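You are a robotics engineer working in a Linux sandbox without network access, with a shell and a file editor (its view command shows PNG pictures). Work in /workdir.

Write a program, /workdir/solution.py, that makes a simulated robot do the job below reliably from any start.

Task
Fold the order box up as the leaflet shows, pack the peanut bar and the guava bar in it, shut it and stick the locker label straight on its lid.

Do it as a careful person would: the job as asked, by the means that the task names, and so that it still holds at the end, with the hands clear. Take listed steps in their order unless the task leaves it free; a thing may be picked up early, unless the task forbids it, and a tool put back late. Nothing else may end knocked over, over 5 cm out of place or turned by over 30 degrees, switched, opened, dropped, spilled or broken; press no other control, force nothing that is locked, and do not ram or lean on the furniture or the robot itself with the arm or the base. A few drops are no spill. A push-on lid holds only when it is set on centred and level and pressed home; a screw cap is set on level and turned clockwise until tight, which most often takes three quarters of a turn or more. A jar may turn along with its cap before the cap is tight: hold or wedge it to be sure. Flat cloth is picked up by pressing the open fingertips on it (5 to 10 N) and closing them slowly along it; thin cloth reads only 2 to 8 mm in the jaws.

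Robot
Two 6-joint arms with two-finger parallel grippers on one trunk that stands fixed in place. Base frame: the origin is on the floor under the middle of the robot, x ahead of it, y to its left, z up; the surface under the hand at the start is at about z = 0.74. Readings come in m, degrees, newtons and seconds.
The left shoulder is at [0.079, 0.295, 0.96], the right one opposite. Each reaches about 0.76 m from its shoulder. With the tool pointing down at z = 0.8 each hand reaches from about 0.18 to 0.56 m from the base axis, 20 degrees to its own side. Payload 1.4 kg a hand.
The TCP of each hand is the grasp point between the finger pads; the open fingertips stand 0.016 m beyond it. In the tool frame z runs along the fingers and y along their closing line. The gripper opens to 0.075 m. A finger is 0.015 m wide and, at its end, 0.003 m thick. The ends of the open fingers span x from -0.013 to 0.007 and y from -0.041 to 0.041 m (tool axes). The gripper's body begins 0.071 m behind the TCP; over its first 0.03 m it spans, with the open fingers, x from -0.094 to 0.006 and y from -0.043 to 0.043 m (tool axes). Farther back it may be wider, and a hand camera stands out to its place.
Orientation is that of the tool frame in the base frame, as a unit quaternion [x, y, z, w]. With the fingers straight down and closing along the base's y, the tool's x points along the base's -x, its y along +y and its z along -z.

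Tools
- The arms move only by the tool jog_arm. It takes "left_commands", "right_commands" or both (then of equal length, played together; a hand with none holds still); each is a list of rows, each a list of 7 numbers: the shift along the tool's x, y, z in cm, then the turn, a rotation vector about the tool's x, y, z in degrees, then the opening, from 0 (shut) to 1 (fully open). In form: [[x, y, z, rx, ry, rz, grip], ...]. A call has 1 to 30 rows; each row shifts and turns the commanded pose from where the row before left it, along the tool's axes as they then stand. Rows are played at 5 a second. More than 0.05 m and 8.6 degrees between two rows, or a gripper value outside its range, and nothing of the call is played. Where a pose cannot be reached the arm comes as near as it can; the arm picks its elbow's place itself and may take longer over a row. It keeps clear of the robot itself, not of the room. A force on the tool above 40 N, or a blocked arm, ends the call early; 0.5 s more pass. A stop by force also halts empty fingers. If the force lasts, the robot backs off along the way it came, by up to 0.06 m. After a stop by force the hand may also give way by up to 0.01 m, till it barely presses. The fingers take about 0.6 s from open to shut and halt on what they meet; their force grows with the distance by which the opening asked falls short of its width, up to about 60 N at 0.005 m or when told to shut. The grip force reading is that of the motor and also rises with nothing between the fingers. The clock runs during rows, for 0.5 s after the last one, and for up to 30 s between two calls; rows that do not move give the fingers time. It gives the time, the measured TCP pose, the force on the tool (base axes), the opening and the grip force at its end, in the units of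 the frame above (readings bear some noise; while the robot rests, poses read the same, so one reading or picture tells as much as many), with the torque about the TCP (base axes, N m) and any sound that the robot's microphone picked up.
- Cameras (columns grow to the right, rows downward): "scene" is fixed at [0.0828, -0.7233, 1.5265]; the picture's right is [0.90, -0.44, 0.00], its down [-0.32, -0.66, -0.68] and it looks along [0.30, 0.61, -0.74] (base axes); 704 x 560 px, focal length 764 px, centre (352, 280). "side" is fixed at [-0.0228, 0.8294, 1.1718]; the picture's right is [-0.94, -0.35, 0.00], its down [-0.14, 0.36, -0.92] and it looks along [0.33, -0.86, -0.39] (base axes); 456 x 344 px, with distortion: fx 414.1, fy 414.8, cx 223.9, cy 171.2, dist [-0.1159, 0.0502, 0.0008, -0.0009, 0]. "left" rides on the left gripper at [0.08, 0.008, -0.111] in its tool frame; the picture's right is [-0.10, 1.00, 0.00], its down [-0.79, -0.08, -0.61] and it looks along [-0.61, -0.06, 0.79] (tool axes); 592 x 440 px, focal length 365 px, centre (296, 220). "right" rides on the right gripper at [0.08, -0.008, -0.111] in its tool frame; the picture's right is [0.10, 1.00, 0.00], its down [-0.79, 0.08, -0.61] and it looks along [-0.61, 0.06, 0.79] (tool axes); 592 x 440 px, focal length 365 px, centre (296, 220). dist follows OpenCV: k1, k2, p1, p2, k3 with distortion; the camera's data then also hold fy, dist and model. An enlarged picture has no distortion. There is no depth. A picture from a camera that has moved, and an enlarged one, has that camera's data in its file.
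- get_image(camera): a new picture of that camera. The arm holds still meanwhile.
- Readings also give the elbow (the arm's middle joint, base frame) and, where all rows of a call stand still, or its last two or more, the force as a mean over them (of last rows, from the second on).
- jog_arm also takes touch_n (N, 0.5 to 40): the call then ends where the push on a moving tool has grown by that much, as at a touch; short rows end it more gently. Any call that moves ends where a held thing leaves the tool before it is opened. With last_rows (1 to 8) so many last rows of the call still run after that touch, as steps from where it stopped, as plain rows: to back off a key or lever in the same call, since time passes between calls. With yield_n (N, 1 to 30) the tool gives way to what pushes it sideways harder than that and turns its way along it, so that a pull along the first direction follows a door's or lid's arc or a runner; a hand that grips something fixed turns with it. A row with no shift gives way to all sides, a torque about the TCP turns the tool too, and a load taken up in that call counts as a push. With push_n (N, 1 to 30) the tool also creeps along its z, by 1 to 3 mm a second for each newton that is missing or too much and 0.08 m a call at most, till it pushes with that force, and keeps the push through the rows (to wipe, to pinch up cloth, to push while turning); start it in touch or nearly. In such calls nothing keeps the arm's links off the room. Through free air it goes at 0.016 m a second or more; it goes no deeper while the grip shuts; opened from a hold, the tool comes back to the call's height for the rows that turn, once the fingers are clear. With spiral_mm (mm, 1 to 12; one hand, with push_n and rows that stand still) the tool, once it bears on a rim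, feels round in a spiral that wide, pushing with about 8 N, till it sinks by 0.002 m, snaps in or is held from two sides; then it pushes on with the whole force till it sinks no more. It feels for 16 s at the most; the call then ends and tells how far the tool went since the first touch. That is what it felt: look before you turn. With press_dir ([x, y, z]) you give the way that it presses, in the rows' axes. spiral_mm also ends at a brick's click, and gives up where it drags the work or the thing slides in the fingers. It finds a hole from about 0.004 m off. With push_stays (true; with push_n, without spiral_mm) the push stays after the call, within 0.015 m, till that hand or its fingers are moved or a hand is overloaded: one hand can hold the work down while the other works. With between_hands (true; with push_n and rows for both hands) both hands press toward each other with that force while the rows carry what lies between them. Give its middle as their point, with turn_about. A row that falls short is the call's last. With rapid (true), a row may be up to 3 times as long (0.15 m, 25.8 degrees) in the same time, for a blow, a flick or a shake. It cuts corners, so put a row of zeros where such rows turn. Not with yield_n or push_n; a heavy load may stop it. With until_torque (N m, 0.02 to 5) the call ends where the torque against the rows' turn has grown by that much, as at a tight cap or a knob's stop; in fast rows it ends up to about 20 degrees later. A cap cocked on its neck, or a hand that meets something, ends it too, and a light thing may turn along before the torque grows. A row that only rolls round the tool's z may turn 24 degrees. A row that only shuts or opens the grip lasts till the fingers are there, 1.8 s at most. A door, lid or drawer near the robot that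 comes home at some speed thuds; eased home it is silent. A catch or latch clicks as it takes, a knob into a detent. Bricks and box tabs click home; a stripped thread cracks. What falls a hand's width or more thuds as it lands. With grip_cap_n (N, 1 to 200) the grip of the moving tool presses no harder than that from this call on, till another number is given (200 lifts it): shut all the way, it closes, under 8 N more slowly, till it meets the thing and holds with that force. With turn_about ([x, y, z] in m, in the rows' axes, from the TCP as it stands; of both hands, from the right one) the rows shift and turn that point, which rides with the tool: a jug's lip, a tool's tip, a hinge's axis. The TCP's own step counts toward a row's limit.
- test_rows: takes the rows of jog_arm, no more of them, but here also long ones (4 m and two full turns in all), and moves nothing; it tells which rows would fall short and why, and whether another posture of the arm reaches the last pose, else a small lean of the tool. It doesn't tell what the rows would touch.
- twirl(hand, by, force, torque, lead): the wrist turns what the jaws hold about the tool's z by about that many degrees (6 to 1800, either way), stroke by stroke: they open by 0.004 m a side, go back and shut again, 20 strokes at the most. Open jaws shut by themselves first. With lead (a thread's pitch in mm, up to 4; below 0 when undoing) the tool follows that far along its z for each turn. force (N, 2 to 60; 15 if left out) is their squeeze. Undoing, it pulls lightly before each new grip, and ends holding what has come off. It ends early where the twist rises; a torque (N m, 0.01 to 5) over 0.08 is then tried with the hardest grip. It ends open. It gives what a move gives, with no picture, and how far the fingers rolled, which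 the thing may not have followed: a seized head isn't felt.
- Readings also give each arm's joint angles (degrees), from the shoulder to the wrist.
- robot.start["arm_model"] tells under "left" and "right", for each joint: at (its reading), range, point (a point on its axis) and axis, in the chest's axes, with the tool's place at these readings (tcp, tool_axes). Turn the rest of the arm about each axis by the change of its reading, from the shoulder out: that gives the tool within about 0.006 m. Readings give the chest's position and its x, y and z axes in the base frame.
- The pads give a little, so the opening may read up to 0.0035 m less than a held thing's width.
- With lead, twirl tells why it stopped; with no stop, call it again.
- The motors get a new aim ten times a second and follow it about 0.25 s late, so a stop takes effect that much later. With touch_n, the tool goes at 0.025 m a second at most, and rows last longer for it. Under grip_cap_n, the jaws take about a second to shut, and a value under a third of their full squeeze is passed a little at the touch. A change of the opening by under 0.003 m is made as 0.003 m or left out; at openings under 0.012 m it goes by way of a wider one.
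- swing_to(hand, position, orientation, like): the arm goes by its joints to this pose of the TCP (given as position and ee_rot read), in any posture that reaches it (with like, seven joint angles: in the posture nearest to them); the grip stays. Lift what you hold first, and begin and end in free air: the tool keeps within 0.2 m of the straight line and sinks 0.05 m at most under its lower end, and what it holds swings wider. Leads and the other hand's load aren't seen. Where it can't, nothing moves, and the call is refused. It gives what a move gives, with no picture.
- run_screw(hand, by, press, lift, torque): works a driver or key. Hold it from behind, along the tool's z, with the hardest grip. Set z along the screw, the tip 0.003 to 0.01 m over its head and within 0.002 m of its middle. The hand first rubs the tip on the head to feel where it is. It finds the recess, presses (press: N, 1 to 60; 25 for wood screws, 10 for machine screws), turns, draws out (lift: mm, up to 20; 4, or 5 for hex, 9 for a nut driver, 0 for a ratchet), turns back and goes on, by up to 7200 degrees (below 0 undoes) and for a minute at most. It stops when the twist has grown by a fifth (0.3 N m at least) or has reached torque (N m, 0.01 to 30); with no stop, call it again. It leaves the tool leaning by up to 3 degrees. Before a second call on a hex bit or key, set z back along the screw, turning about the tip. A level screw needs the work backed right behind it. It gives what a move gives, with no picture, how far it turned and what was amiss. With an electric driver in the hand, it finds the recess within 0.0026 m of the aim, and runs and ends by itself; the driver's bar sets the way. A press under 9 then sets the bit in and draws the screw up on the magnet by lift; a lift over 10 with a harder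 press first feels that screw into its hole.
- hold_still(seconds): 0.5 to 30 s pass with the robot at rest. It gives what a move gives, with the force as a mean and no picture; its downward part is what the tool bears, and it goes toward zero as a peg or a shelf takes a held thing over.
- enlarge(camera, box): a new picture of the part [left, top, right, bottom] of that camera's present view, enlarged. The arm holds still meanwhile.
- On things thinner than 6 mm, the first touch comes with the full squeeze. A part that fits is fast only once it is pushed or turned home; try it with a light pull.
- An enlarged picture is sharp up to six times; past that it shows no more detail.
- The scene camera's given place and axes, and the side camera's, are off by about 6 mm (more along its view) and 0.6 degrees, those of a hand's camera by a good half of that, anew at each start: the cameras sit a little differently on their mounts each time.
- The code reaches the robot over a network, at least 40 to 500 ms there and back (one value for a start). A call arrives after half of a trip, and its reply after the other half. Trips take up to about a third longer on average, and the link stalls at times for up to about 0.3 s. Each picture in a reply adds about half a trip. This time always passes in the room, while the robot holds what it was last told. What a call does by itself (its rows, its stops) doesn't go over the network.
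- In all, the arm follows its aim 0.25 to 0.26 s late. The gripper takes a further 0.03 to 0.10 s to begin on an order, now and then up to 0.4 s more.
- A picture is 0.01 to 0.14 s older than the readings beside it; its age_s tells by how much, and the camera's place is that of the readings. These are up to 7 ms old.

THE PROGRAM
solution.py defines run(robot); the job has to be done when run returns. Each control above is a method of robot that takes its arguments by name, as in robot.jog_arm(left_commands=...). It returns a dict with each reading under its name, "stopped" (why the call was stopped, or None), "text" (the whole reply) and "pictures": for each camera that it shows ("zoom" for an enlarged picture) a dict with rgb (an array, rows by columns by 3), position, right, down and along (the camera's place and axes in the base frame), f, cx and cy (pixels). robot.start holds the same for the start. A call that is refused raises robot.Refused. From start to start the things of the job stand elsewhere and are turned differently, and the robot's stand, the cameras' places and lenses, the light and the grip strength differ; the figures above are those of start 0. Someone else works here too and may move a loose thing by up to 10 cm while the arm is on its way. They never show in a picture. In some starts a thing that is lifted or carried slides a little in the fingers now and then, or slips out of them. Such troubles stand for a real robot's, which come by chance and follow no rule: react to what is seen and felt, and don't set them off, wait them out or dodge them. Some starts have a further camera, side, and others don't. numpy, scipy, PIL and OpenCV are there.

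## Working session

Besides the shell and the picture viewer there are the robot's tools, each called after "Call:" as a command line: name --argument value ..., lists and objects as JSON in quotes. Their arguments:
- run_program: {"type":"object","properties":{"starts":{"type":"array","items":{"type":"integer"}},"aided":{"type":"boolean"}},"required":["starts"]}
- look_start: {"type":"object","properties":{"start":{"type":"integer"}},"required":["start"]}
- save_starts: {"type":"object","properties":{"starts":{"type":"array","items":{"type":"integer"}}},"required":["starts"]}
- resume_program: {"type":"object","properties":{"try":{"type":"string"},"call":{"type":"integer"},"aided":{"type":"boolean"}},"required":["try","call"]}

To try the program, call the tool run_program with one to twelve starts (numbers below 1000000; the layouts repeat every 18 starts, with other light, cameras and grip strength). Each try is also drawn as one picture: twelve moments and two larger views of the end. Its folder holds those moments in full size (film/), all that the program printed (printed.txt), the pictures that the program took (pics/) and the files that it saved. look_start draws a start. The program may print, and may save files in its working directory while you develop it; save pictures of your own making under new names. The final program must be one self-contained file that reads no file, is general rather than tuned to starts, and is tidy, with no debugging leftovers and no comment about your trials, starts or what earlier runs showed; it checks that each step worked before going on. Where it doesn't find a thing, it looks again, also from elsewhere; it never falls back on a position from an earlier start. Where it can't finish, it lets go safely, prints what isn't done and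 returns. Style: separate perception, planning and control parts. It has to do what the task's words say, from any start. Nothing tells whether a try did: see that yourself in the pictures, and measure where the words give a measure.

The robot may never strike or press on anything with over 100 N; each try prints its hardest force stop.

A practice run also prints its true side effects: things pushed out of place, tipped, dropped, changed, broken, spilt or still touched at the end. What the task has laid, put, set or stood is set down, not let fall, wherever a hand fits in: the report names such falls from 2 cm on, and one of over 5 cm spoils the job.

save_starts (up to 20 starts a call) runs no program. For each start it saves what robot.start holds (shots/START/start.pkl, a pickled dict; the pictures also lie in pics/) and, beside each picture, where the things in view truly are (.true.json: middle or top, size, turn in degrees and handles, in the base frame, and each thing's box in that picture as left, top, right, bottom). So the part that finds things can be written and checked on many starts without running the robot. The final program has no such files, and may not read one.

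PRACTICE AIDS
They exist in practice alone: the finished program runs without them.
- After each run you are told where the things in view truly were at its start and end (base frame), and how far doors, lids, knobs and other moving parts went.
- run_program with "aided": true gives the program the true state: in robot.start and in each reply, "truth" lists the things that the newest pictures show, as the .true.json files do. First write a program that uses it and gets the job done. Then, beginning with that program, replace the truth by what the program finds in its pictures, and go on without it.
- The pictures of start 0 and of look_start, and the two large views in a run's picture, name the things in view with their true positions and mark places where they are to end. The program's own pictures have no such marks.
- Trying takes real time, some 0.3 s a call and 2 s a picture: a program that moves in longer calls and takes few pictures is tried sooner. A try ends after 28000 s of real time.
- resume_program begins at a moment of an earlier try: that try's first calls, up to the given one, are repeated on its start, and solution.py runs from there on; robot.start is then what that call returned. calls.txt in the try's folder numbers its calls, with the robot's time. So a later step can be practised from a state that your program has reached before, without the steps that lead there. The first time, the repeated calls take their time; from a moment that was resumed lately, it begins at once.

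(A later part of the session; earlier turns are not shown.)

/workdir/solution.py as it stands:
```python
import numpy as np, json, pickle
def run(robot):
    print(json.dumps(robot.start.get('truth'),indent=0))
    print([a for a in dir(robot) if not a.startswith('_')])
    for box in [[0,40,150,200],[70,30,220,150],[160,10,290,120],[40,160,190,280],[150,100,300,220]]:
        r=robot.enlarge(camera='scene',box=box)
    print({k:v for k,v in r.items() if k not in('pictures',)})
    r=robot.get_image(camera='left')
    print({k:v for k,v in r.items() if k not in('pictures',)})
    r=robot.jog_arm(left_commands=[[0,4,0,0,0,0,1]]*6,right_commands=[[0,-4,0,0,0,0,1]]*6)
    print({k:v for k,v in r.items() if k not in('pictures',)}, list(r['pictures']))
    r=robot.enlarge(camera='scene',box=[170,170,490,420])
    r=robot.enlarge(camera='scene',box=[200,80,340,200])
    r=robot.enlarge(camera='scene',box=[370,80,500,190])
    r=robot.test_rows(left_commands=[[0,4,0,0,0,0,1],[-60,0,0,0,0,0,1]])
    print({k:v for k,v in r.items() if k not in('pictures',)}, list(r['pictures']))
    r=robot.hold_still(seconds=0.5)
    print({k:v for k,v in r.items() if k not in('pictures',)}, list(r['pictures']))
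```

```bash
mkdir -p /workdir/src /workdir/exp && cd /workdir && cat > src/a_geom.py <<'EOF'
import numpy as np
import cv2
from scipy.spatial.transform import Rotation

# ----------------------------------------------------------------------------------------------
# Geometry: poses are 4 x 4 matrices, lengths in m, angles in degrees
# ----------------------------------------------------------------------------------------------

X, Y, Z = np.eye(3)
SIDES = ("left", "right")
SIGN = {"left": 1.0, "right": -1.0}
OTHER = {"left": "right", "right": "left"}


def unit(v):
    v = np.asarray(v, float)
    return v / np.linalg.norm(v)


def rotvec(v):
    """The rotation matrix of a rotation vector in radians."""
    return cv2.Rodrigues(np.asarray(v, float))[0]


def rot(axis, degrees):
    return rotvec(np.asarray(axis, float) * np.radians(degrees))


def log_rot(R):
    return Rotation.from_matrix(R).as_rotvec()


def pose(R=None, p=(0.0, 0.0, 0.0)):
    T = np.eye(4)
    if R is not None:
        T[:3, :3] = R
    T[:3, 3] = p
    return T


def inv(T):
    return pose(T[:3, :3].T, -T[:3, :3].T @ T[:3, 3])


def apply(T, points):
    return np.asarray(points, float) @ T[:3, :3].T + T[:3, 3]


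def shifted(T, by):
    return pose(T[:3, :3], T[:3, 3] + by)


def turn_about(point, axis, degrees):
    R = rot(axis, degrees)
    return pose(R, point - R @ np.asarray(point, float))


def gap(A, B):
    """Distance and angle between two poses."""
    cosine = (np.trace(A[:3, :3].T @ B[:3, :3]) - 1) / 2
    return np.linalg.norm(A[:3, 3] - B[:3, 3]), np.degrees(np.arccos(np.clip(cosine, -1, 1)))


def blend(A, B, s):
    R = A[:3, :3] @ rotvec(s * log_rot(A[:3, :3].T @ B[:3, :3]))
    return pose(R, (1 - s) * A[:3, 3] + s * B[:3, 3])


def wrap(degrees, period=360.0):
    return (degrees + period / 2) % period - period / 2


# ----------------------------------------------------------------------------------------------
# Arm kinematics
# ----------------------------------------------------------------------------------------------

ARM_BASE = {"left": np.array([0.06, 0.3, 0.96]), "right": np.array([0.06, -0.3, 0.96])}
LINKS = np.array([[0, 0, 0], [0.02, 0, 0], [0, 0, 0.264], [0.245, 0, 0.06], [0.074, 0, 0], [0, 0, 0]], float)
JOINT_AXES = np.array([Z, Y, Y, Y, Z, X])
FLANGE_TO_TCP = pose(np.array([-Z, Y, X]).T, (0.1663, 0.0, -0.044))
JOINT_LOW = np.array([-140.0, -84.0, -84.0, -84.0, -84.0, -114.0])
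JOINT_HIGH = np.array([140.0, 114.0, 81.0, 84.0, 84.0, 114.0])


def joints_from_reading(side, reading):
    s = SIGN[side]
    a = reading
    return np.array([-s * a[0], a[1], a[3] - 90, a[4], s * (a[5] - 90), -s * a[6]])


def joints_to_reading(side, q):
    s = SIGN[side]
    return [float(a) for a in (-s * q[0], q[1], 0, q[2] + 90, q[3], 90 + s * q[4], -s * q[5])]


def link_frames(side, q):
    """The frames after each of the six joints, and that of the TCP."""
    T, frames = pose(p=ARM_BASE[side]), []
    for link, axis, angle in zip(LINKS, JOINT_AXES, q):
        T = T @ pose(rot(axis, angle), link)
        frames.append(T)
    return frames + [T @ FLANGE_TO_TCP]


def forward(side, q):
    return link_frames(side, q)[-1]


def inverse(side, T):
    """The elbow-up joint angles for a TCP pose, or None where it is out of reach."""
    F = T @ inv(FLANGE_TO_TCP)
    w = F[:3, 3] - ARM_BASE[side]
    yaw = np.arctan2(w[1], w[0])
    M = rotvec(-yaw * Z) @ F[:3, :3]
    pitch = np.arctan2(-M[2, 0], M[0, 0])
    swing = np.arcsin(np.clip(M[1, 0], -1, 1))
    roll = np.arctan2(-M[1, 2], M[1, 1])
    r = np.hypot(w[0], w[1]) - LINKS[1, 0] - LINKS[4, 0] * np.cos(pitch)
    h = w[2] + LINKS[4, 0] * np.sin(pitch)
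    upper, fore = LINKS[2, 2], np.linalg.norm(LINKS[3])
    cosine = (r * r + h * h - upper ** 2 - fore ** 2) / (2 * upper * fore)
    if abs(cosine) > 1:
        return None
    bend = np.arccos(cosine)
    shoulder = np.arctan2(r, h) - np.arctan2(fore * np.sin(bend), upper + fore * np.cos(bend))
    elbow = bend - np.arctan2(LINKS[3, 0], LINKS[3, 2])
    return np.degrees([yaw, shoulder, elbow, pitch - shoulder - elbow, swing, roll])


def joint_margin(side, T):
    """Degrees left to the nearest joint's end; negative where the pose can't be reached."""
    q = inverse(side, T)
    return -90.0 if q is None else float(min((q - JOINT_LOW).min(), (JOINT_HIGH - q).min()))


def jacobian(side, q):
    """TCP velocity (linear, angular) for each joint's radian."""
    frames = link_frames(side, q)
    axes = np.array([F[:3, :3] @ a for F, a in zip(frames, JOINT_AXES)])
    arms = frames[-1][:3, 3] - np.array([F[:3, 3] for F in frames[:6]])
    return np.vstack([np.cross(axes, arms).T, axes.T])
EOF
cat > exp/dev0.py <<'EOF'
import pickle, time, os
np.set_printoptions(precision=4,suppress=True,linewidth=200)
DOWN=np.array([[-1,0,0],[0,1,0],[0,0,-1.]])
def rpose(r,side):
    return pose(Rotation.from_quat(r[side+'_ee_rot']).as_matrix(), r[side+'_position'])
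class Raw:
    def __init__(s,robot):
        s.r=robot; s.last=robot.start; s.log=[]
        if 'left_position' not in s.last: s.last=robot.hold_still(seconds=0.5)
        s.cmd={k:rpose(s.last,k) for k in SIDES}; s.grip={k:min(1,s.last[k+'_opening']/0.075) for k in SIDES}
    def q(s,k): return joints_from_reading(k,s.last[k+'_joint angles'])
    def meas(s,k): return rpose(s.last,k)
    def rows(s,k,Ts,gs):
        out=[];T=s.cmd[k]
        for B,g in zip(Ts,gs):
            D=inv(T)@B; out.append([float(a) for a in (*(D[:3,3]*100),*np.degrees(log_rot(D[:3,:3])),g)]); T=B
        return out
    def play(s,paths,grips=None,**kw):
        n=len(next(iter(paths.values())))
        for i in range(0,n,30):
            a={}
            for k,P in paths.items():
                g=(grips or {}).get(k,s.grip[k]); g=[g]*n if np.isscalar(g) else g
                a[k+'_commands']=s.rows(k,P[i:i+30],g[i:i+30]); s.cmd[k]=P[i:i+30][-1]; s.grip[k]=g[i:i+30][-1]
            s.last=s.r.jog_arm(**a,**kw)
            s.rec('move')
            if s.last['stopped']: print('STOP',s.last['stopped'])
            for l in s.last['text'].split('\n'):
                if not l.startswith(('t:','left_','right_','chest','left joints','right joints')): print('  >>',l)
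            if s.last['stopped']: break
        return s.last
    def rec(s,tag,**kw):
        s.log.append(dict(tag=tag,cmd={k:v.copy() for k,v in s.cmd.items()},r={k:v for k,v in s.last.items() if k!='pictures'},**kw))
    def go(s,step=0.03,deg=8,grips=None,rest=0,kw={},**tg):
        n=1
        for k,T in tg.items():
            d,a=gap(s.cmd[k],T); n=max(n,int(np.ceil(d/step)),int(np.ceil(a/deg)))
        return s.play({k:[blend(s.cmd[k],T,(i+1)/n) for i in range(n)]+[T]*rest for k,T in tg.items()},grips,**kw)
    def pic(s,cam,box=None,keep=True):
        r=s.r.get_image(camera=cam) if box is None else s.r.enlarge(camera=cam,box=[int(b) for b in box])
        p=next(iter(r['pictures'].values())); s.truth=r.get('truth')
        if keep: s.rec('pic',cam=cam,pic=p,box=box,truth=r.get('truth'))
        return p
    def save(s,name='log.pkl'):
        pickle.dump(dict(start=s.r.start,log=s.log),open(name,'wb'))
    def show(s,k,tag=''):
        qc=inverse(k,s.cmd[k])
        print(tag,k,'t',s.last['t'],'cmd',s.cmd[k][:3,3],'err mm',np.round((s.meas(k)[:3,3]-s.cmd[k][:3,3])*1000,1),'dq',np.round(s.q(k)-qc,1) if qc is not None else None,'F',s.last[k+'_force'])
def project(p,P):
    d=(np.asarray(P)-p['position']); z=d@p['along']
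    return np.stack([p['cx']+p['f']*(d@p['right'])/z,p['cy']+p['f']*(d@p['down'])/z],-1)
def boxaround(p,P,m=10):
    uv=project(p,P);h,w=p['rgb'].shape[:2]
    return [max(0,uv[:,0].min()-m),max(0,uv[:,1].min()-m),min(w,uv[:,0].max()+m),min(h,uv[:,1].max()+m)]
def truebox(truth):
    T={t['name']:t for t in truth}; b=T['order box']; a=b['yaw']+90
    return pose(rot(Z,a),b['centre'])
EOF
cat > exp/e1.py <<'EOF'
def run(robot):
    import sys
    print(os.getcwd(), os.path.exists('/workdir/src'))
    R=Raw(robot); B=truebox(robot.start['truth'])
    for k in SIDES: print(forward(k,R.q(k))[:3,3],R.meas(k)[:3,3],inverse(k,R.meas(k)),R.q(k))
    k='left'
    T0=R.cmd[k].copy()
    for i in range(3):
        R.go(left=T0); R.show(k,'zero')
    for i in range(3):
        R.go(left=shifted(T0,[0.05,0,-0.1])); R.show(k,'out')
        R.go(left=T0); R.show(k,'back')
    T1=shifted(T0,[0.05,0,-0.1])
    R.go(left=T1)
    for i in range(12):
        R.go(left=shifted(T1,[-0.001*i,0,0])); R.show(k,'creep')
    for i in range(4):
        R.last=robot.hold_still(seconds=1.0); R.show(k,'hold')
    park={k:pose(rot(Z,SIGN[k]*60)@DOWN,[0.17,SIGN[k]*0.5,1.0]) for k in SIDES}
    R.go(**park); R.show('left'); R.show('right')
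    sc=robot.start['pictures']['scene']
    for (u0,u1,v0,v1) in [(-.12,.28,-.22,.22),(-.12,.06,0,.22),(-.12,.06,-.22,0),(.05,.28,0,.15),(.05,.28,-.15,0)]:
        R.pic('scene',boxaround(sc,apply(B,[[u,v,0] for u in(u0,u1) for v in (v0,v1)])))
    R.save()
EOF
cat > build.sh <<'EOF'
#!/bin/bash
# usage: build.sh file1 file2 ...  -> solution.py
cd /workdir; for f in "$@"; do cat $f; echo; echo; done > solution.py; python3 -m py_compile solution.py
EOF
chmod +x build.sh; ./build.sh src/a_geom.py exp/dev0.py exp/e1.py
```

```text
(no output)
```

Call:
run_program --starts '[4]' --aided true

```text
start 4: the program ran to its end; ended at 39 s after 32 calls; force stops 0; side effects: none; picture: runs/003_start4/film.png
truly, at the start (base frame, m): order box middle [0.365, 0.065, 0.741], turned -96.0 degrees; peanut bar middle [0.58, 0.353, 0.748], turned 123.0 degrees; order box inside top [0.369, 0.064, 0.743], turned -96.0 degrees; guava bar middle [0.319, 0.309, 0.748], turned 105.0 degrees; locker label middle [0.524, -0.265, 0.815], turned -123.0 degrees; order box right front ear middle [0.269, -0.04, 0.741], turned to -0.0 degrees (shut 90.0, open 0.0); order box right outer wall middle [0.352, -0.057, 0.741], turned to -0.0 degrees (shut 90.0, open 0.0); order box right wall top middle [0.348, -0.089, 0.741], turned to 0.0 degrees (shut 90.0, open 0.0); order box right inner wall middle [0.345, -0.121, 0.741], turned to 0.0 degrees (shut 90.0, open 0.0); order box front wall middle [0.281, 0.074, 0.741], turned to 0.0 degrees (shut 90.0, open 0.0); order box left front ear middle [0.294, 0.188, 0.741], turned to -0.0 degrees (shut 90.0, open 0.0); order box left inner wall middle [0.386, 0.25, 0.741], turned to 0.0 degrees (shut 90.0, open 0.0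); order box left wall top middle [0.382, 0.219, 0.741], turned to 0.0 degrees (shut 90.0, open 0.0); order box left outer wall middle [0.379, 0.186, 0.741], turned to -0.0 degrees (shut 90.0, open 0.0); order box right back ear middle [0.436, -0.059, 0.741], turned to 0.0 degrees (shut 90.0, open 0.0); order box back wall middle [0.45, 0.055, 0.741], turned to -0.0 degrees (shut 90.0, open 0.0)
truly, at the end (base frame, m): order box middle [0.365, 0.065, 0.741], turned -96.0 degrees; peanut bar middle [0.58, 0.353, 0.748], turned 123.0 degrees; order box inside top [0.369, 0.064, 0.743], turned -96.0 degrees; guava bar middle [0.319, 0.309, 0.748], turned 105.0 degrees; locker label middle [0.524, -0.265, 0.815], turned -123.0 degrees; order box left inner wall middle [0.386, 0.25, 0.741], turned to 0.0 degrees (shut 90.0, open 0.0); order box left front ear middle [0.294, 0.188, 0.741], turned to -0.0 degrees (shut 90.0, open 0.0); order box left wall top middle [0.382, 0.219, 0.741], turned to 0.0 degrees (shut 90.0, open 0.0); order box left outer wall middle [0.379, 0.186, 0.741], turned to -0.0 degrees (shut 90.0, open 0.0)
truly, parts that move: order box right front ear turns from 90 (shut) to 0 (open) degrees: -0 at the start, -0 to -0 on the way, -0 at the end; order box right outer wall turns from 90 (shut) to 0 (open) degrees: -0 at the start, -0 to -0 on the way, -0 at the end; order box right wall top turns from 90 (shut) to 0 (open) degrees: 0 at the start, 0 to 0 on the way, 0 at the end; order box right inner wall turns from 90 (shut) to 0 (open) degrees: 0 at the start, 0 to 0 on the way, 0 at the end; order box front wall turns from 90 (shut) to 0 (open) degrees: 0 at the start, 0 to 0 on the way, 0 at the end; order box left front ear turns from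 90 (shut) to 0 (open) degrees: -0 at the start, -0 to -0 on the way, -0 at the end; order box left inner wall turns from 90 (shut) to 0 (open) degrees: 0 at the start, 0 to 0 on the way, 0 at the end; order box left wall top turns from 90 (shut) to 0 (open) degrees: 0 at the start, 0 to 0 on the way, 0 at the end
-8.7] dq [ 0.2  0.9  1.  -1.8 -0.   0.4] F [-0.3, 1.5, -2.5]
out left t 10.8 cmd [0.3517 0.2563 0.8892] err mm [-2.2 -3.7  8.7] dq [-0.7 -0.8 -1.   1.9 -0.  -0.8] F [1.2, -1.8, 1.8]
back left t 12.4 cmd [0.3017 0.2563 0.9892] err mm [ 4.1  0.8 -8.8] dq [ 0.3  0.9  1.  -1.9 -0.   0.4] F [-1.2, 1.6, -3.5]
creep left t 14.9 cmd [0.3517 0.2563 0.8892] err mm [ 1.4 -3.8  7.7] dq [-0.6 -0.9 -0.9  1.  -0.  -0.8] F [0.2, -1.0, 3.3]
creep left t 15.9 cmd [0.3507 0.2563 0.8892] err mm [ 2.9 -3.9  7.6] dq [-0.5 -0.7 -1.2  0.9 -0.  -0.8] F [0.5, -2.0, 3.0]
creep left t 16.8 cmd [0.3497 0.2563 0.8892] err mm [ 2.7 -3.5  6.7] dq [-0.5 -0.5 -1.1  0.9 -0.  -0.8] F [2.0, -0.9, 2.8]
creep left t 17.8 cmd [0.3487 0.2563 0.8892] err mm [ 1.3 -3.4  4.6] dq [-0.5 -0.3 -0.8  0.8 -0.  -0.8] F [2.1, -0.9, 1.3]
creep left t 18.8 cmd [0.3477 0.2563 0.8892] err mm [ 2.6 -3.5  4.6] dq [-0.5 -0.  -1.1  0.8 -0.  -0.7] F [3.2, -1.6, 2.1]
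creep left t 19.8 cmd [0.3467 0.2563 0.8892] err mm [ 1.4 -3.1  3.2] dq [-0.4  0.2 -0.9  0.9 -0.  -0.7] F [3.7, -2.0, 1.1]
creep left t 20.7 cmd [0.3457 0.2563 0.8892] err mm [ 1.3 -2.9  2.6] dq [-0.4  0.4 -1.   0.9 -0.  -0.7] F [4.4, -2.1, 1.9]
creep left t 21.6 cmd [0.3447 0.2563 0.8892] err mm [ 1.3 -3.   2. ] dq [-0.4  0.6 -1.1  0.9 -0.  -0.7] F [4.9, -2.0, 2.4]
creep left t 22.7 cmd [0.3437 0.2563 0.8892] err mm [ 0.5 -2.4  0.3] dq [-0.4  0.8 -0.9  0.8 -0.  -0.6] F [4.9, -1.8, 1.0]
creep left t 23.6 cmd [0.3427 0.2563 0.8892] err mm [-0.3 -2.4 -1.2] dq [-0.4  0.9 -0.7  0.7 -0.  -0.6] F [5.4, -1.8, 0.2]
creep left t 24.6 cmd [0.3417 0.2563 0.8892] err mm [-0.1 -2.3 -1.8] dq [-0.3  1.1 -0.9  0.7 -0.  -0.6] F [6.5, -2.3, 1.0]
creep left t 25.6 cmd [0.3407 0.2563 0.8892] err mm [ 0.6 -2.3 -1.9] dq [-0.3  1.3 -1.   0.8 -0.  -0.6] F [6.5, -2.1, 1.1]
hold left t 27.4 cmd [0.3407 0.2563 0.8892] err mm [ 0.6 -2.3 -1.9] dq [-0.3  1.3 -1.   0.8 -0.  -0.6] F [6.0, -1.7, 0.8]
hold left t 29.1 cmd [0.3407 0.2563 0.8892] err mm [ 0.6 -2.3 -1.9] dq [-0.3  1.3 -1.   0.8 -0.  -0.6] F [6.6, -1.5, 0.7]
hold left t 30.9 cmd [0.3407 0.2563 0.8892] err mm [ 0.6 -2.3 -1.9] dq [-0.3  1.3 -1.   0.8 -0.  -0.6] F [6.4, -1.3, 0.8]
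hold left t 32.7 cmd [0.3407 0.2563 0.8892] err mm [ 0.6 -2.3 -1.9] dq [-0.3  1.3 -1.   0.8 -0.  -0.6] F [6.2, -1.8, 1.1]
 left t 36.5 cmd [0.17 0.5  1.  ] err mm [-0.6 -0.7 -1.4] dq [-0.3 -1.1  1.3 -1.1  0.7 -0.7] F [-2.8, -5.5, -4.1]
 right t 36.5 cmd [ 0.17 -0.5   1.  ] err mm [-1.5  3.8 -2.9] dq [ 0.5 -0.7  1.4 -0.4 -0.7  1. ] F [-1.2, 4.5, -3.4]
```

```bash
cd /workdir; head -12 runs/003_start4/printed.txt; ls runs/003_start4 runs/003_start4/pics; cat > tmp/rect.py <<'EOF'
exec(open('/workdir/src/a_geom.py').read()); exec(open('/workdir/exp/dev0.py').read())
L=pickle.load(open('runs/003_start4/log.pkl','rb'))
B=pose(rot(Z,-6.2),[.365,.065,.743])
pics=[e['pic'] for e in L['log'] if e['tag']=='pic']
print([p['rgb'].shape for p in pics])
s=2.5
v,u=np.meshgrid(-(np.arange(0,460*s)/s-230),-(np.arange(0,420*s)/s-295))
P=apply(B,np.stack([u/1000,v/1000,0*u],-1))
uv=project(pics[0],P).astype(np.float32)
cv2.imwrite('tmp/rect.png',cv2.remap(pics[0]['rgb'][...,::-1],uv[...,0],uv[...,1],cv2.INTER_CUBIC))
EOF
python3 tmp/rect.py
```

```text
/workdir/runs/003_start4 True
[0.3017 0.2559 0.9891] [0.3017 0.2563 0.9892] [-8.8405  3.5844  8.7898 77.5296  0.1305 -8.382 ] [-8.9  3.6  8.8 77.5  0.1 -8.5]
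[ 0.265  -0.0633  0.9517] [ 0.2647 -0.0635  0.9516] [43.9885 16.851   1.6854 72.4995 -0.7539 43.3078] [44.  16.8  1.7 72.4 -0.8 43.3]
zero left t 0.9 cmd [0.3017 0.2563 0.9892] err mm [0.  0.2 0. ] dq [ 0.   0.   0.  -0.  -0.  -0.1] F [-0.2, -0.1, -0.6]
zero left t 1.9 cmd [0.3017 0.2563 0.9892] err mm [0.  0.2 0. ] dq [ 0.   0.   0.  -0.  -0.  -0.1] F [-0.2, -0.5, 0.5]
zero left t 2.9 cmd [0.3017 0.2563 0.9892] err mm [0.  0.2 0. ] dq [ 0.   0.   0.  -0.  -0.  -0.1] F [0.3, 0.4, -0.7]
out left t 4.5 cmd [0.3517 0.2563 0.8892] err mm [-2.8 -3.3  7.6] dq [-0.7 -1.  -0.6  1.6 -0.  -0.9] F [1.0, -1.9, 2.7]
back left t 6.1 cmd [0.3017 0.2563 0.9892] err mm [ 3.6  0.9 -8.7] dq [ 0.3  0.8  1.1 -1.8 -0.   0.3] F [-0.8, 2.0, -3.2]
out left t 7.6 cmd [0.3517 0.2563 0.8892] err mm [-2.8 -3.4  7.4] dq [-0.7 -0.9 -0.6  1.7 -0.  -0.8] F [0.8, -1.8, 2.2]
back left t 9.2 cmd [0.3017 0.2563 0.9892] err mm [ 4.4  0.8 -8.7] dq [ 0.2  0.9  1.  -1.8 -0.   0.4] F [-0.3, 1.5, -2.5]
out left t 10.8 cmd [0.3517 0.2563 0.8892] err mm [-2.2 -3.7  8.7] dq [-0.7 -0.8 -1.   1.9 -0.  -0.8] F [1.2, -1.8, 1.8]
back left t 12.4 cmd [0.3017 0.2563 0.9892] err mm [ 4.1  0.8 -8.8] dq [ 0.3  0.9  1.  -1.9 -0.   0.4] F [-1.2, 1.6, -3.5]
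runs/003_start4:
calls.txt
film
film.png
log.pkl
pics
printed.txt
solution.py

runs/003_start4/pics:
000_left.json
000_left.png
000_right.json
000_right.png
000_scene.json
000_scene.png
000_side.json
000_side.png
034_zoom.json
034_zoom.png
035_zoom.json
035_zoom.png
036_zoom.json
036_zoom.png
037_zoom.json
037_zoom.png
038_zoom.json
038_zoom.png
[(560, 704, 3), (560, 704, 3), (560, 704, 3), (560, 704, 3), (560, 704, 3)]
```

View /workdir/tmp/rect.png

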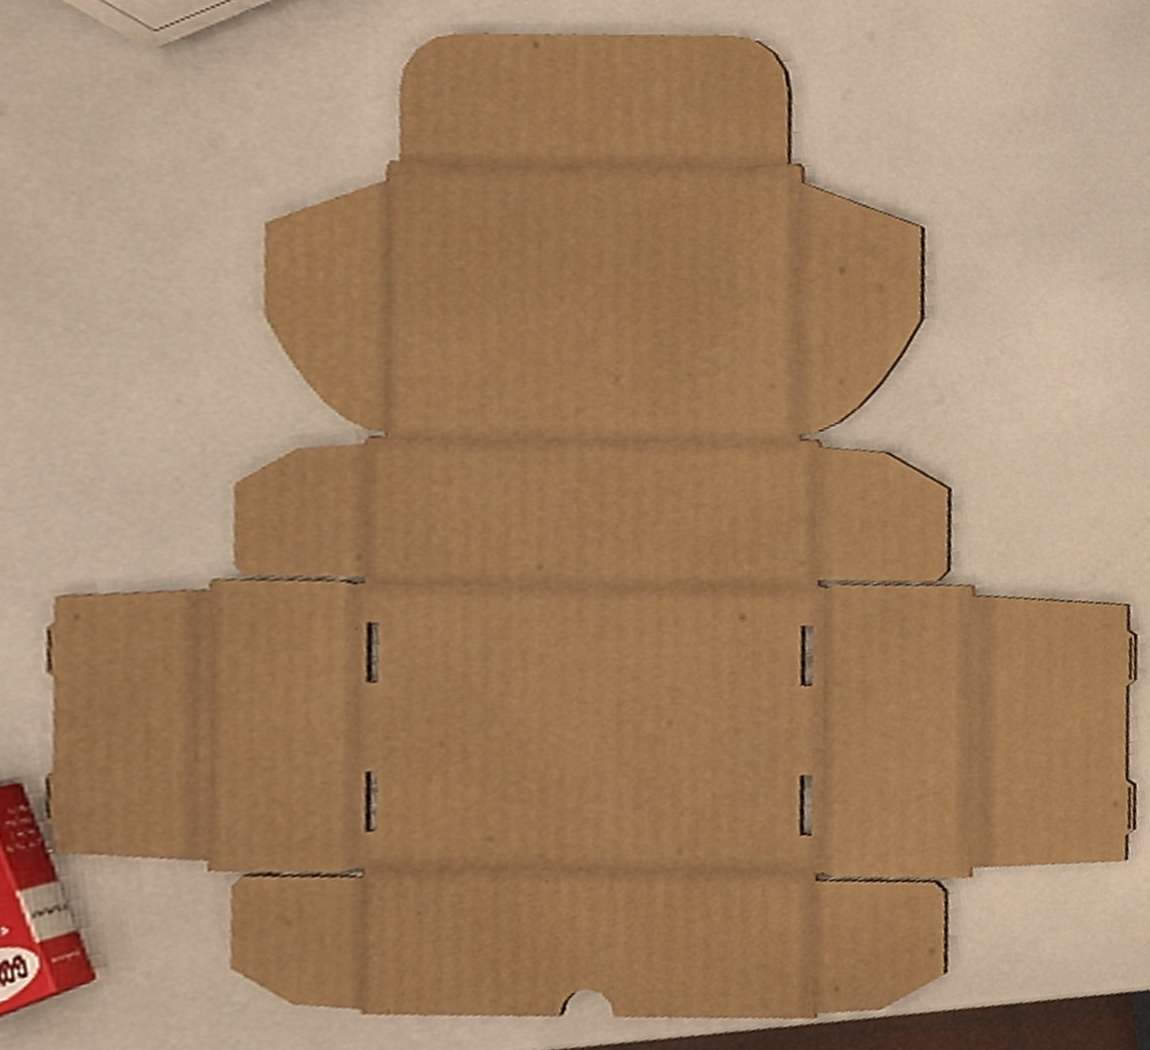

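```bash
cd /workdir && cat > exp/e2.py <<'EOF'
def run(robot):
    R=Raw(robot); B=truebox(robot.start['truth'])
    park={k:pose(rot(Z,SIGN[k]*30)@DOWN,[0.27,SIGN[k]*0.42,1.0]) for k in SIDES}
    rng=np.random.default_rng(0)
    for k in SIDES:
        R.go(**park)
        n=0
        while n<22:
            yaw=-SIGN[k]*40+rng.uniform(-70,70)
            Rm=rot(Z,yaw)@rot(Y,-rng.uniform(-25,25))@rot(X,rng.uniform(-30,30))@DOWN
            look=Rm@np.array([-0.3,0,0.95]); tgt=apply(B,[rng.uniform(-.03,.1),rng.uniform(-.1,.1),0])
            cam=tgt-look*rng.uniform(0.22,0.36)
            T=pose(Rm,cam-Rm@np.array([.08,0,-.111]))
            if joint_margin(k,T)<5 or T[2,3]<0.82 or T[0,3]<0.25: continue
            if min(joint_margin(k,blend(R.cmd[k],T,s)) for s in np.linspace(0,1,10))<0: continue
            R.go(**{k:T},rest=2); R.pic(k); n+=1
    R.save()
EOF
./build.sh src/a_geom.py exp/dev0.py exp/e2.py
```

```text
(no output)
```

Call:
run_program --starts '[4,5,17]' --aided true

```text
start 4: the program ran to its end; ended at 148 s after 90 calls; force stops 0; side effects: none; picture: runs/004_start4/film.png
truly, at the start (base frame, m): order box middle [0.365, 0.065, 0.741], turned -96.0 degrees; peanut bar middle [0.58, 0.353, 0.748], turned 123.0 degrees; order box inside top [0.369, 0.064, 0.743], turned -96.0 degrees; guava bar middle [0.319, 0.309, 0.748], turned 105.0 degrees; locker label middle [0.524, -0.265, 0.815], turned -123.0 degrees; order box right front ear middle [0.269, -0.04, 0.741], turned to -0.0 degrees (shut 90.0, open 0.0); order box right outer wall middle [0.352, -0.057, 0.741], turned to -0.0 degrees (shut 90.0, open 0.0); order box right wall top middle [0.348, -0.089, 0.741], turned to 0.0 degrees (shut 90.0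, open 0.0); order box right inner wall middle [0.345, -0.121, 0.741], turned to 0.0 degrees (shut 90.0, open 0.0); order box front wall middle [0.281, 0.074, 0.741], turned to 0.0 degrees (shut 90.0, open 0.0); order box left front ear middle [0.294, 0.188, 0.741], turned to -0.0 degrees (shut 90.0, open 0.0); order box left inner wall middle [0.386, 0.25, 0.741], turned to 0.0 degrees (shut 90.0, open 0.0); order box left wall top middle [0.382, 0.219, 0.741], turned to 0.0 degrees (shut 90.0, open 0.0); order box left outer wall middle [0.379, 0.186, 0.741], turned to -0.0 degrees (shut 90.0, open 0.0); order box right back ear middle [0.436, -0.059, 0.741], turned to 0.0 degrees (shut 90.0, open 0.0); order box back wall middle [0.45, 0.055, 0.741], turned to -0.0 degrees (shut 90.0, open 0.0)
truly, at the end (base frame, m): order box middle [0.365, 0.065, 0.741], turned -96.0 degrees; peanut bar middle [0.58, 0.353, 0.748], turned 123.0 degrees; order box inside top [0.369, 0.064, 0.743], turned -96.0 degrees; guava bar middle [0.319, 0.309, 0.748], turned 105.0 degrees; locker label middle [0.524, -0.265, 0.815], turned -123.0 degrees; order box right front ear middle [0.269, -0.04, 0.741], turned to -0.0 degrees (shut 90.0, open 0.0); order box front wall middle [0.281, 0.074, 0.741], turned to 0.0 degrees (shut 90.0, open 0.0); order box right outer wall middle [0.352, -0.057, 0.741], turned to -0.0 degrees (shut 90.0, open 0.0); order box right wall top middle [0.348, -0.089, 0.741], turned to 0.0 degrees (shut 90.0, open 0.0); order box right inner wall middle [0.345, -0.121, 0.741], turned to 0.0 degrees (shut 90.0, open 0.0); order box right back ear middle [0.436, -0.059, 0.741], turned to 0.0 degrees (shut 90.0, open 0.0); order box back wall middle [0.45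, 0.055, 0.741], turned to -0.0 degrees (shut 90.0, open 0.0); order box left front ear middle [0.294, 0.188, 0.741], turned to -0.0 degrees (shut 90.0, open 0.0); order box left outer wall middle [0.379, 0.186, 0.741], turned to -0.0 degrees (shut 90.0, open 0.0); order box left wall top middle [0.382, 0.219, 0.741], turned to 0.0 degrees (shut 90.0, open 0.0); order box left back ear middle [0.461, 0.17, 0.741], turned to 0.0 degrees (shut 90.0, open 0.0)
truly, parts that move: order box right front ear turns from 90 (shut) to 0 (open) degrees: -0 at the start, -0 to -0 on the way, -0 at the end; order box right outer wall turns from 90 (shut) to 0 (open) degrees: -0 at the start, -0 to -0 on the way, -0 at the end; order box right wall top turns from 90 (shut) to 0 (open) degrees: 0 at the start, 0 to 0 on the way, 0 at the end; order box right inner wall turns from 90 (shut) to 0 (open) degrees: 0 at the start, 0 to 0 on the way, 0 at the end; order box front wall turns from 90 (shut) to 0 (open) degrees: 0 at the start, 0 to 0 on the way, 0 at the end; order box left front ear turns from 90 (shut) to 0 (open) degrees: -0 at the start, -0 to -0 on the way, -0 at the end; order box left inner wall turns from 90 (shut) to 0 (open) degrees: 0 at the start, 0 to 0 on the way, 0 at the end; order box left wall top turns from 90 (shut) to 0 (open) degrees: 0 at the start, 0 to 0 on the way, 0 at the end

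start 5: the program ran to its end; ended at 132 s after 90 calls; force stops 0; side effects: none; picture: runs/004_start5/film.png
truly, at the start (base frame, m): order box middle [0.343, 0.112, 0.741], turned -90.0 degrees; peanut bar middle [0.304, 0.381, 0.748], turned -28.0 degrees; order box inside top [0.347, 0.112, 0.743], turned -90.0 degrees; guava bar middle [0.4, 0.425, 0.748], turned -176.0 degrees; locker label middle [0.49, -0.283, 0.815], turned -78.0 degrees; order box right front ear middle [0.259, -0.003, 0.741], turned to -0.0 degrees (shut 90.0, open 0.0); order box right outer wall middle [0.344, -0.01, 0.741], turned to -0.0 degrees (shut 90.0, open 0.0); order box right wall top middle [0.344, -0.043, 0.741], turned to 0.0 degrees (shut 90.0, open 0.0); order box right inner wall middle [0.344, -0.074, 0.741], turned to 0.0 degrees (shut 90.0, open 0.0); order box front wall middle [0.257, 0.112, 0.741], turned to 0.0 degrees (shut 90.0, open 0.0); order box left outer wall middle [0.342, 0.235, 0.741], turned to -0.0 degrees (shut 90.0, open 0.0); order box left wall top middle [0.341, 0.267, 0.741], turned to 0.0 degrees (shut 90.0, open 0.0); order box left front ear middle [0.258, 0.226, 0.741], turned to -0.0 degrees (shut 90.0, open 0.0); order box right back ear middle [0.428, -0.002, 0.741], turned to 0.0 degrees (shut 90.0, open 0.0); order box left inner wall middle [0.341, 0.299, 0.741], turned to 0.0 degrees (shut 90.0, open 0.0); order box left back ear middle [0.426, 0.228, 0.741], turned to 0.0 degrees (shut 90.0, open 0.0)
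truly, at the end (base frame, m): order box middle [0.343, 0.112, 0.741], turned -90.0 degrees; peanut bar middle [0.304, 0.381, 0.748], turned -28.0 degrees; order box inside top [0.347, 0.112, 0.743], turned -90.0 degrees; guava bar middle [0.4, 0.425, 0.748], turned -176.0 degrees; locker label middle [0.49, -0.283, 0.815], turned -78.0 degrees; order box back wall middle [0.428, 0.113, 0.741], turned to -0.0 degrees (shut 90.0, open 0.0); order box right back ear middle [0.428, -0.002, 0.741], turned to 0.0 degrees (shut 90.0, open 0.0); order box lid middle [0.512, 0.114, 0.741], turned to -0.0 degrees (shut 90.0, open 0.0); order box right outer wall middle [0.344, -0.01, 0.741], turned to -0.0 degrees (shut 90.0, open 0.0); order box left back ear middle [0.426, 0.228, 0.741], turned to 0.0 degrees (shut 90.0, open 0.0); order box right lid wing middle [0.514, 0.01, 0.741], turned to 0.0 degrees (shut 90.0, open 0.0); order box front wall middle [0.257, 0.112, 0.741], turned to 0.0 degrees (shut 90.0, open 0.0); order box left outer wall middle [0.342, 0.235, 0.741], turned to -0.0 degrees (shut 90.0, open 0.0); order box right wall top middle [0.344, -0.043, 0.741], turned to 0.0 degrees (shut 90.0, open 0.0); order box left lid wing middle [0.512, 0.217, 0.741], turned to 0.0 degrees (shut 90.0, open 0.0); order box right front ear middle [0.259, -0.003, 0.741], turned to -0.0 degrees (shut 90.0, open 0.0)
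truly, parts that move: order box right front ear turns from 90 (shut) to 0 (open) degrees: -0 at the start, -0 to -0 on the way, -0 at the end; order box right outer wall turns from 90 (shut) to 0 (open) degrees: -0 at the start, -0 to -0 on the way, -0 at the end; order box right wall top turns from 90 (shut) to 0 (open) degrees: 0 at the start, 0 to 0 on the way, 0 at the end; order box right inner wall turns from 90 (shut) to 0 (open) degrees: 0 at the start, 0 to 0 on the way, 0 at the end; order box front wall turns from 90 (shut) to 0 (open) degrees: 0 at the start, 0 to 0 on the way, 0 at the end; order box left outer wall turns from 90 (shut) to 0 (open) degrees: -0 at the start, -0 to -0 on the way, -0 at the end; order box left wall top turns from 90 (shut) to 0 (open) degrees: 0 at the start, 0 to 0 on the way, 0 at the end; order box left front ear turns from 90 (shut) to 0 (open) degrees: -0 at the start, -0 to -0 on the way, -0 at the end

start 17: the program ran to its end; ended at 138 s after 90 calls; force stops 0; side effects: none; picture: runs/004_start17/film.png
truly, at the start (base frame, m): order box middle [0.329, 0.022, 0.741], turned -93.0 degrees; peanut bar middle [0.217, 0.393, 0.748], turned 100.0 degrees; order box inside top [0.333, 0.022, 0.743], turned -93.0 degrees; guava bar middle [0.435, 0.34, 0.748], turned 19.0 degrees; locker label middle [0.405, -0.236, 0.815], turned -94.0 degrees; order box right front ear middle [0.238, -0.088, 0.741], turned to -0.0 degrees (shut 90.0, open 0.0); order box front wall middle [0.244, 0.027, 0.741], turned to 0.0 degrees (shut 90.0, open 0.0); order box right outer wall middle [0.322, -0.1, 0.741], turned to -0.0 degrees (shut 90.0, open 0.0); order box right wall top middle [0.32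, -0.133, 0.741], turned to 0.0 degrees (shut 90.0, open 0.0); order box left inner wall middle [0.341, 0.208, 0.741], turned to 0.0 degrees (shut 90.0, open 0.0); order box right inner wall middle [0.318, -0.164, 0.741], turned to 0.0 degrees (shut 90.0, open 0.0); order box left wall top middle [0.339, 0.177, 0.741], turned to 0.0 degrees (shut 90.0, open 0.0); order box right back ear middle [0.406, -0.098, 0.741], turned to 0.0 degrees (shut 90.0, open 0.0); order box back wall middle [0.415, 0.017, 0.741], turned to -0.0 degrees (shut 90.0, open 0.0); order box left outer wall middle [0.337, 0.144, 0.741], turned to -0.0 degrees (shut 90.0, open 0.0); order box left front ear middle [0.252, 0.142, 0.741], turned to -0.0 degrees (shut 90.0, open 0.0)
truly, at the end (base frame, m): order box middle [0.329, 0.022, 0.741], turned -93.0 degrees; peanut bar middle [0.217, 0.393, 0.748], turned 100.0 degrees; order box inside top [0.333, 0.022, 0.743], turned -93.0 degrees; guava bar middle [0.435, 0.34, 0.748], turned 19.0 degrees; locker label middle [0.405, -0.236, 0.815], turned -94.0 degrees; order box right outer wall middle [0.322, -0.1, 0.741], turned to -0.0 degrees (shut 90.0, open 0.0); order box right back ear middle [0.406, -0.098, 0.741], turned to 0.0 degrees (shut 90.0, open 0.0); order box back wall middle [0.415, 0.017, 0.741], turned to -0.0 degrees (shut 90.0, open 0.0); order box right front ear middle [0.238, -0.088, 0.741], turned to -0.0 degrees (shut 90.0, open 0.0); order box front wall middle [0.244, 0.027, 0.741], turned to 0.0 degrees (shut 90.0, open 0.0); order box right inner wall middle [0.318, -0.164, 0.741], turned to 0.0 degrees (shut 90.0, open 0.0); order box right lid wing middle [0.493, -0.091, 0.741], turned to 0.0 degrees (shut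 90.0, open 0.0); order box lid middle [0.498, 0.012, 0.741], turned to -0.0 degrees (shut 90.0, open 0.0); order box left outer wall middle [0.337, 0.144, 0.741], turned to -0.0 degrees (shut 90.0, open 0.0); order box left back ear middle [0.42, 0.131, 0.741], turned to 0.0 degrees (shut 90.0, open 0.0); order box left front ear middle [0.252, 0.142, 0.741], turned to -0.0 degrees (shut 90.0, open 0.0)
truly, parts that move: order box right front ear turns from 90 (shut) to 0 (open) degrees: -0 at the start, -0 to -0 on the way, -0 at the end; order box front wall turns from 90 (shut) to 0 (open) degrees: 0 at the start, 0 to 0 on the way, 0 at the end; order box right outer wall turns from 90 (shut) to 0 (open) degrees: -0 at the start, -0 to -0 on the way, -0 at the end; order box right wall top turns from 90 (shut) to 0 (open) degrees: 0 at the start, 0 to 0 on the way, 0 at the end; order box left inner wall turns from 90 (shut) to 0 (open) degrees: 0 at the start, 0 to 0 on the way, 0 at the end; order box right inner wall turns from 90 (shut) to 0 (open) degrees: 0 at the start, 0 to 0 on the way, 0 at the end; order box left wall top turns from 90 (shut) to 0 (open) degrees: 0 at the start, 0 to 0 on the way, 0 at the end; order box right back ear turns from 90 (shut) to 0 (open) degrees: 0 at the start, 0 to 0 on the way, 0 at the end
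```

```bash
cd /workdir && cat > mont.py <<'EOF'
import sys,cv2,numpy as np,glob
def mont(ims,out,cols=3,w=520,labels=None):
    o=[]
    for i,im in enumerate(ims):
        if isinstance(im,str): lab=im.split('/')[-1]; im=cv2.imread(im)
        else: lab=str(i)
        if labels: lab=labels[i]
        h=int(w*0.795); s=min(w/im.shape[1],h/im.shape[0]); r=cv2.resize(im,None,fx=s,fy=s,interpolation=cv2.INTER_AREA)
        c=np.zeros((h,w,3),np.uint8); c[:r.shape[0],:r.shape[1]]=r[:h,:w]
        cv2.putText(c,lab,(4,14),0,0.45,(0,0,0),3); cv2.putText(c,lab,(4,14),0,0.45,(0,255,255),1); o.append(c)
    while len(o)%cols: o.append(o[0]*0)
    cv2.imwrite(out,np.vstack([np.hstack(o[i:i+cols]) for i in range(0,len(o),cols)]))
if __name__=='__main__':
    mont(sys.argv[3:],'/workdir/tmp/m.png',int(sys.argv[1]),int(sys.argv[2]))
EOF
python3 mont.py 3 520 $(ls runs/004_start5/pics/*left.png | sed -n '2,4p') $(ls runs/004_start17/pics/*right.png | sed -n '2,4p')
```

```text
(no output)
```

View /workdir/tmp/m.png

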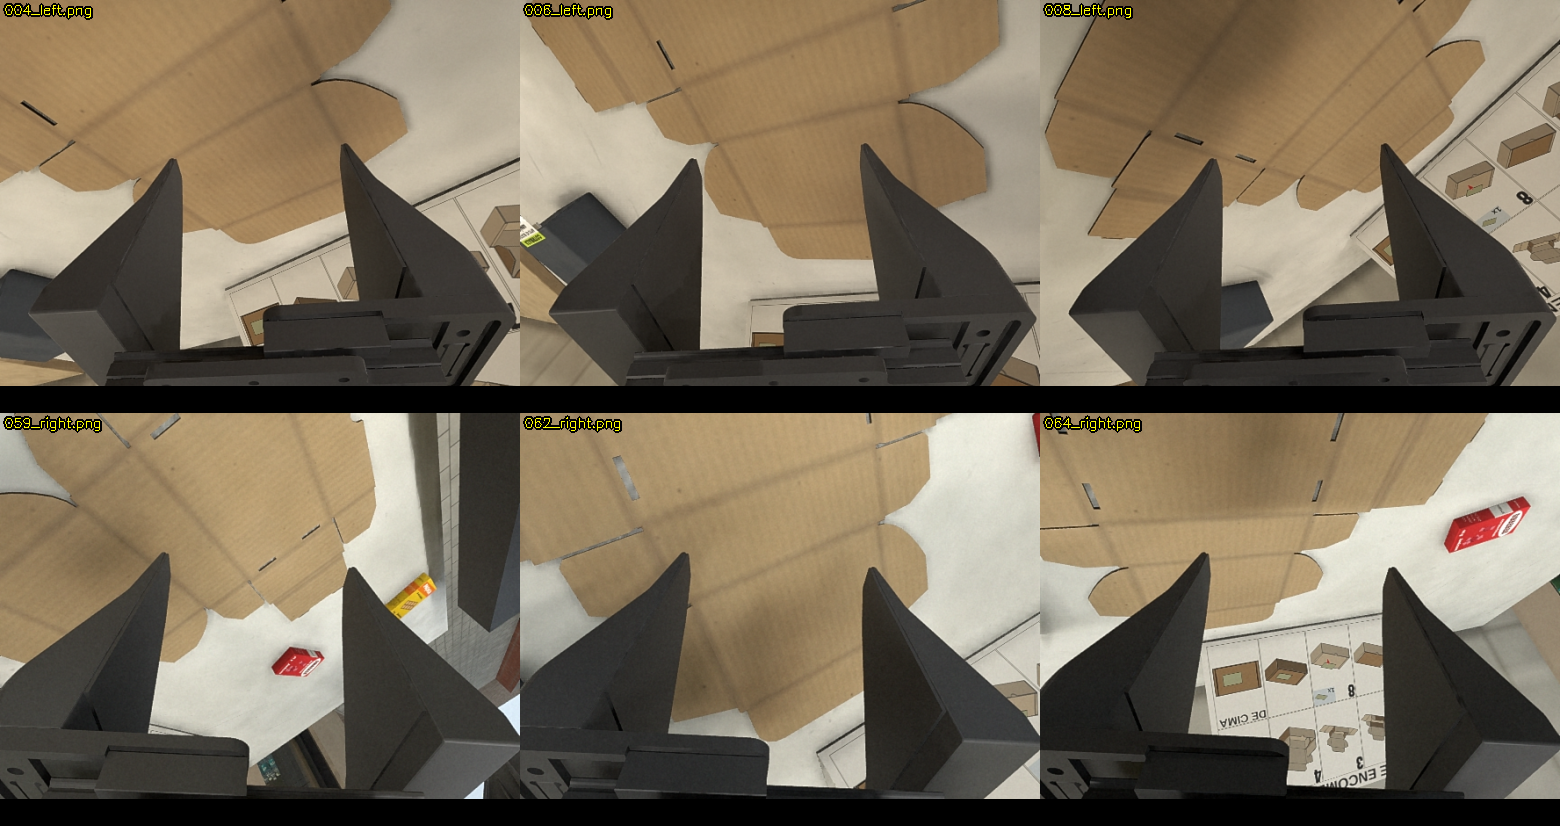

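```bash
cd /workdir && cat > tmp/col.py <<'EOF'
exec(open('/workdir/src/a_geom.py').read()); exec(open('/workdir/exp/dev0.py').read())
import json,glob
for i in range(18):
    d=pickle.load(open(f'shots/{i}/start.pkl','rb'))
    T={}
    for f in glob.glob(f'shots/{i}/pics/*.true.json'):
        for t in json.load(open(f))['things']: T[t['name']]=t
    B=truebox(T.values()); s=''
    for c in ('scene','left','right','side'):
        p=d['pictures'][c]; im=cv2.blur(p['rgb'].astype(float),(3,3))
        def samp(P):
            uv=project(p,apply(B,P)).astype(int); ok=(uv>=0).all(1)&(uv[:,0]<im.shape[1])&(uv[:,1]<im.shape[0]); v=im[uv[ok,1],uv[ok,0]]; return v
        g=np.random.default_rng(0)
        a=samp(np.c_[g.uniform(-.1,.2,500),g.uniform(-.07,.07,500),np.zeros(500)])
        b=samp(np.c_[g.uniform(.07,.3,500),g.choice([-1,1],500)*g.uniform(.15,.25,500),np.zeros(500)])
        def st(v):
            if len(v)<5: return '       -        '
            v=v[v[:,0]>=np.percentile(v[:,0],60)]; m=np.median(v,0); return '%3d %5.2f %5.2f '%(m[1],np.log(m[0]/m[2]),np.log(m[0]/m[1]))
        s+=st(a)+'/ '+st(b)+'| '
    print('%2d'%i,s)
EOF
python3 tmp/col.py
```

```text
 0 126  0.58  0.24 / 204  0.17  0.08 | 113  0.57  0.23 / 185  0.15  0.06 | 132  0.48  0.17 / 216  0.08  0.01 | 119  0.50  0.17 / 190  0.10  0.02 | 
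 1 132  0.44  0.14 / 204  0.04 -0.01 | 104  0.51  0.19 / 174  0.07  0.01 | 131  0.41  0.13 / 193  0.02 -0.01 | 127  0.54  0.21 / 203  0.11  0.04 | 
 2 148  0.55  0.22 / 201  0.16  0.08 | 119  0.49  0.20 / 173  0.09  0.05 | 132  0.51  0.21 / 193  0.11  0.05 | 131  0.49  0.19 / 185  0.10  0.04 | 
 3 141  0.47  0.14 / 211  0.07 -0.01 | 132  0.42  0.11 / 193  0.02 -0.03 | 129  0.47  0.15 / 163  0.09  0.02 | 126  0.51  0.18 / 186  0.11  0.02 | 
 4 140  0.65  0.26 / 206  0.24  0.11 |  97  0.64  0.25 / 151  0.20  0.09 | 135  0.63  0.25 / 202  0.23  0.10 | 138  0.57  0.22 / 203  0.17  0.07 | 
 5 117  0.58  0.22 / 175  0.16  0.05 | 126  0.58  0.21 / 190  0.17  0.05 | 119  0.51  0.18 / 180  0.09  0.01 | 107  0.50  0.18 / 165  0.08  0.01 | 
 6 131  0.40  0.13 / 180  0.01 -0.02 | 130  0.43  0.15 / 187  0.04  0.00 |        -        / 207  0.06  0.01 | 118  0.44  0.14 / 172  0.04 -0.01 | 
 7 134  0.38  0.13 / 207 -0.02 -0.02 | 138  0.44  0.18 / 215  0.04  0.03 | 140  0.48  0.19 / 207  0.10  0.04 | 144  0.42  0.16 / 227  0.03  0.02 | 
 8 131  0.35  0.15 / 215 -0.05 -0.01 | 121  0.37  0.13 / 191 -0.04 -0.02 | 123  0.43  0.16 / 201  0.02 -0.00 | 133  0.37  0.14 / 216 -0.03 -0.01 | 
 9 143  0.45  0.16 / 222  0.06  0.01 | 130  0.51  0.19 / 197  0.11  0.05 | 160  0.41  0.13 / 248  0.02 -0.02 | 112  0.52  0.21 / 191  0.11  0.04 | 
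10 126  0.57  0.22 / 188  0.17  0.07 | 139  0.41  0.14 / 213  0.04  0.00 | 116  0.50  0.20 / 184  0.11  0.05 | 139  0.44  0.16 / 211  0.06  0.01 | 
11 164  0.51  0.17 / 239  0.12  0.03 |        -        / 215  0.07  0.02 | 133  0.55  0.22 / 179  0.15  0.07 | 144  0.45  0.16 / 210  0.05  0.01 | 
12 139  0.52  0.20 / 202  0.12  0.05 | 149  0.49  0.18 / 215  0.11  0.04 | 138  0.48  0.17 / 203  0.08  0.02 | 144  0.50  0.19 / 208  0.11  0.05 | 
13 153  0.53  0.20 / 234  0.11  0.04 | 145  0.58  0.22 / 228  0.17  0.07 | 142  0.56  0.21 / 210  0.16  0.06 | 147  0.54  0.21 / 223  0.15  0.06 | 
14 141  0.36  0.11 / 204 -0.03 -0.04 | 147  0.36  0.12 / 208 -0.01 -0.02 | 133  0.33  0.08 / 189 -0.03 -0.06 | 145  0.33  0.11 / 204 -0.02 -0.03 | 
15 131  0.48  0.17 / 191  0.08  0.02 | 135  0.54  0.20 / 202  0.14  0.05 | 143  0.46  0.15 / 207  0.06 -0.00 | 159  0.48  0.17 / 236  0.10  0.02 | 
16 117  0.52  0.20 / 199  0.11  0.04 | 127  0.51  0.20 / 212  0.12  0.05 | 135  0.48  0.18 / 227  0.07  0.02 | 119  0.48  0.17 / 198  0.07  0.01 | 
17 120  0.50  0.16 / 193  0.09  0.01 | 138  0.44  0.15 / 207  0.03 -0.01 | 152  0.46  0.15 / 205  0.08  0.01 | 154  0.49  0.19 / 232  0.10  0.04 | 
```

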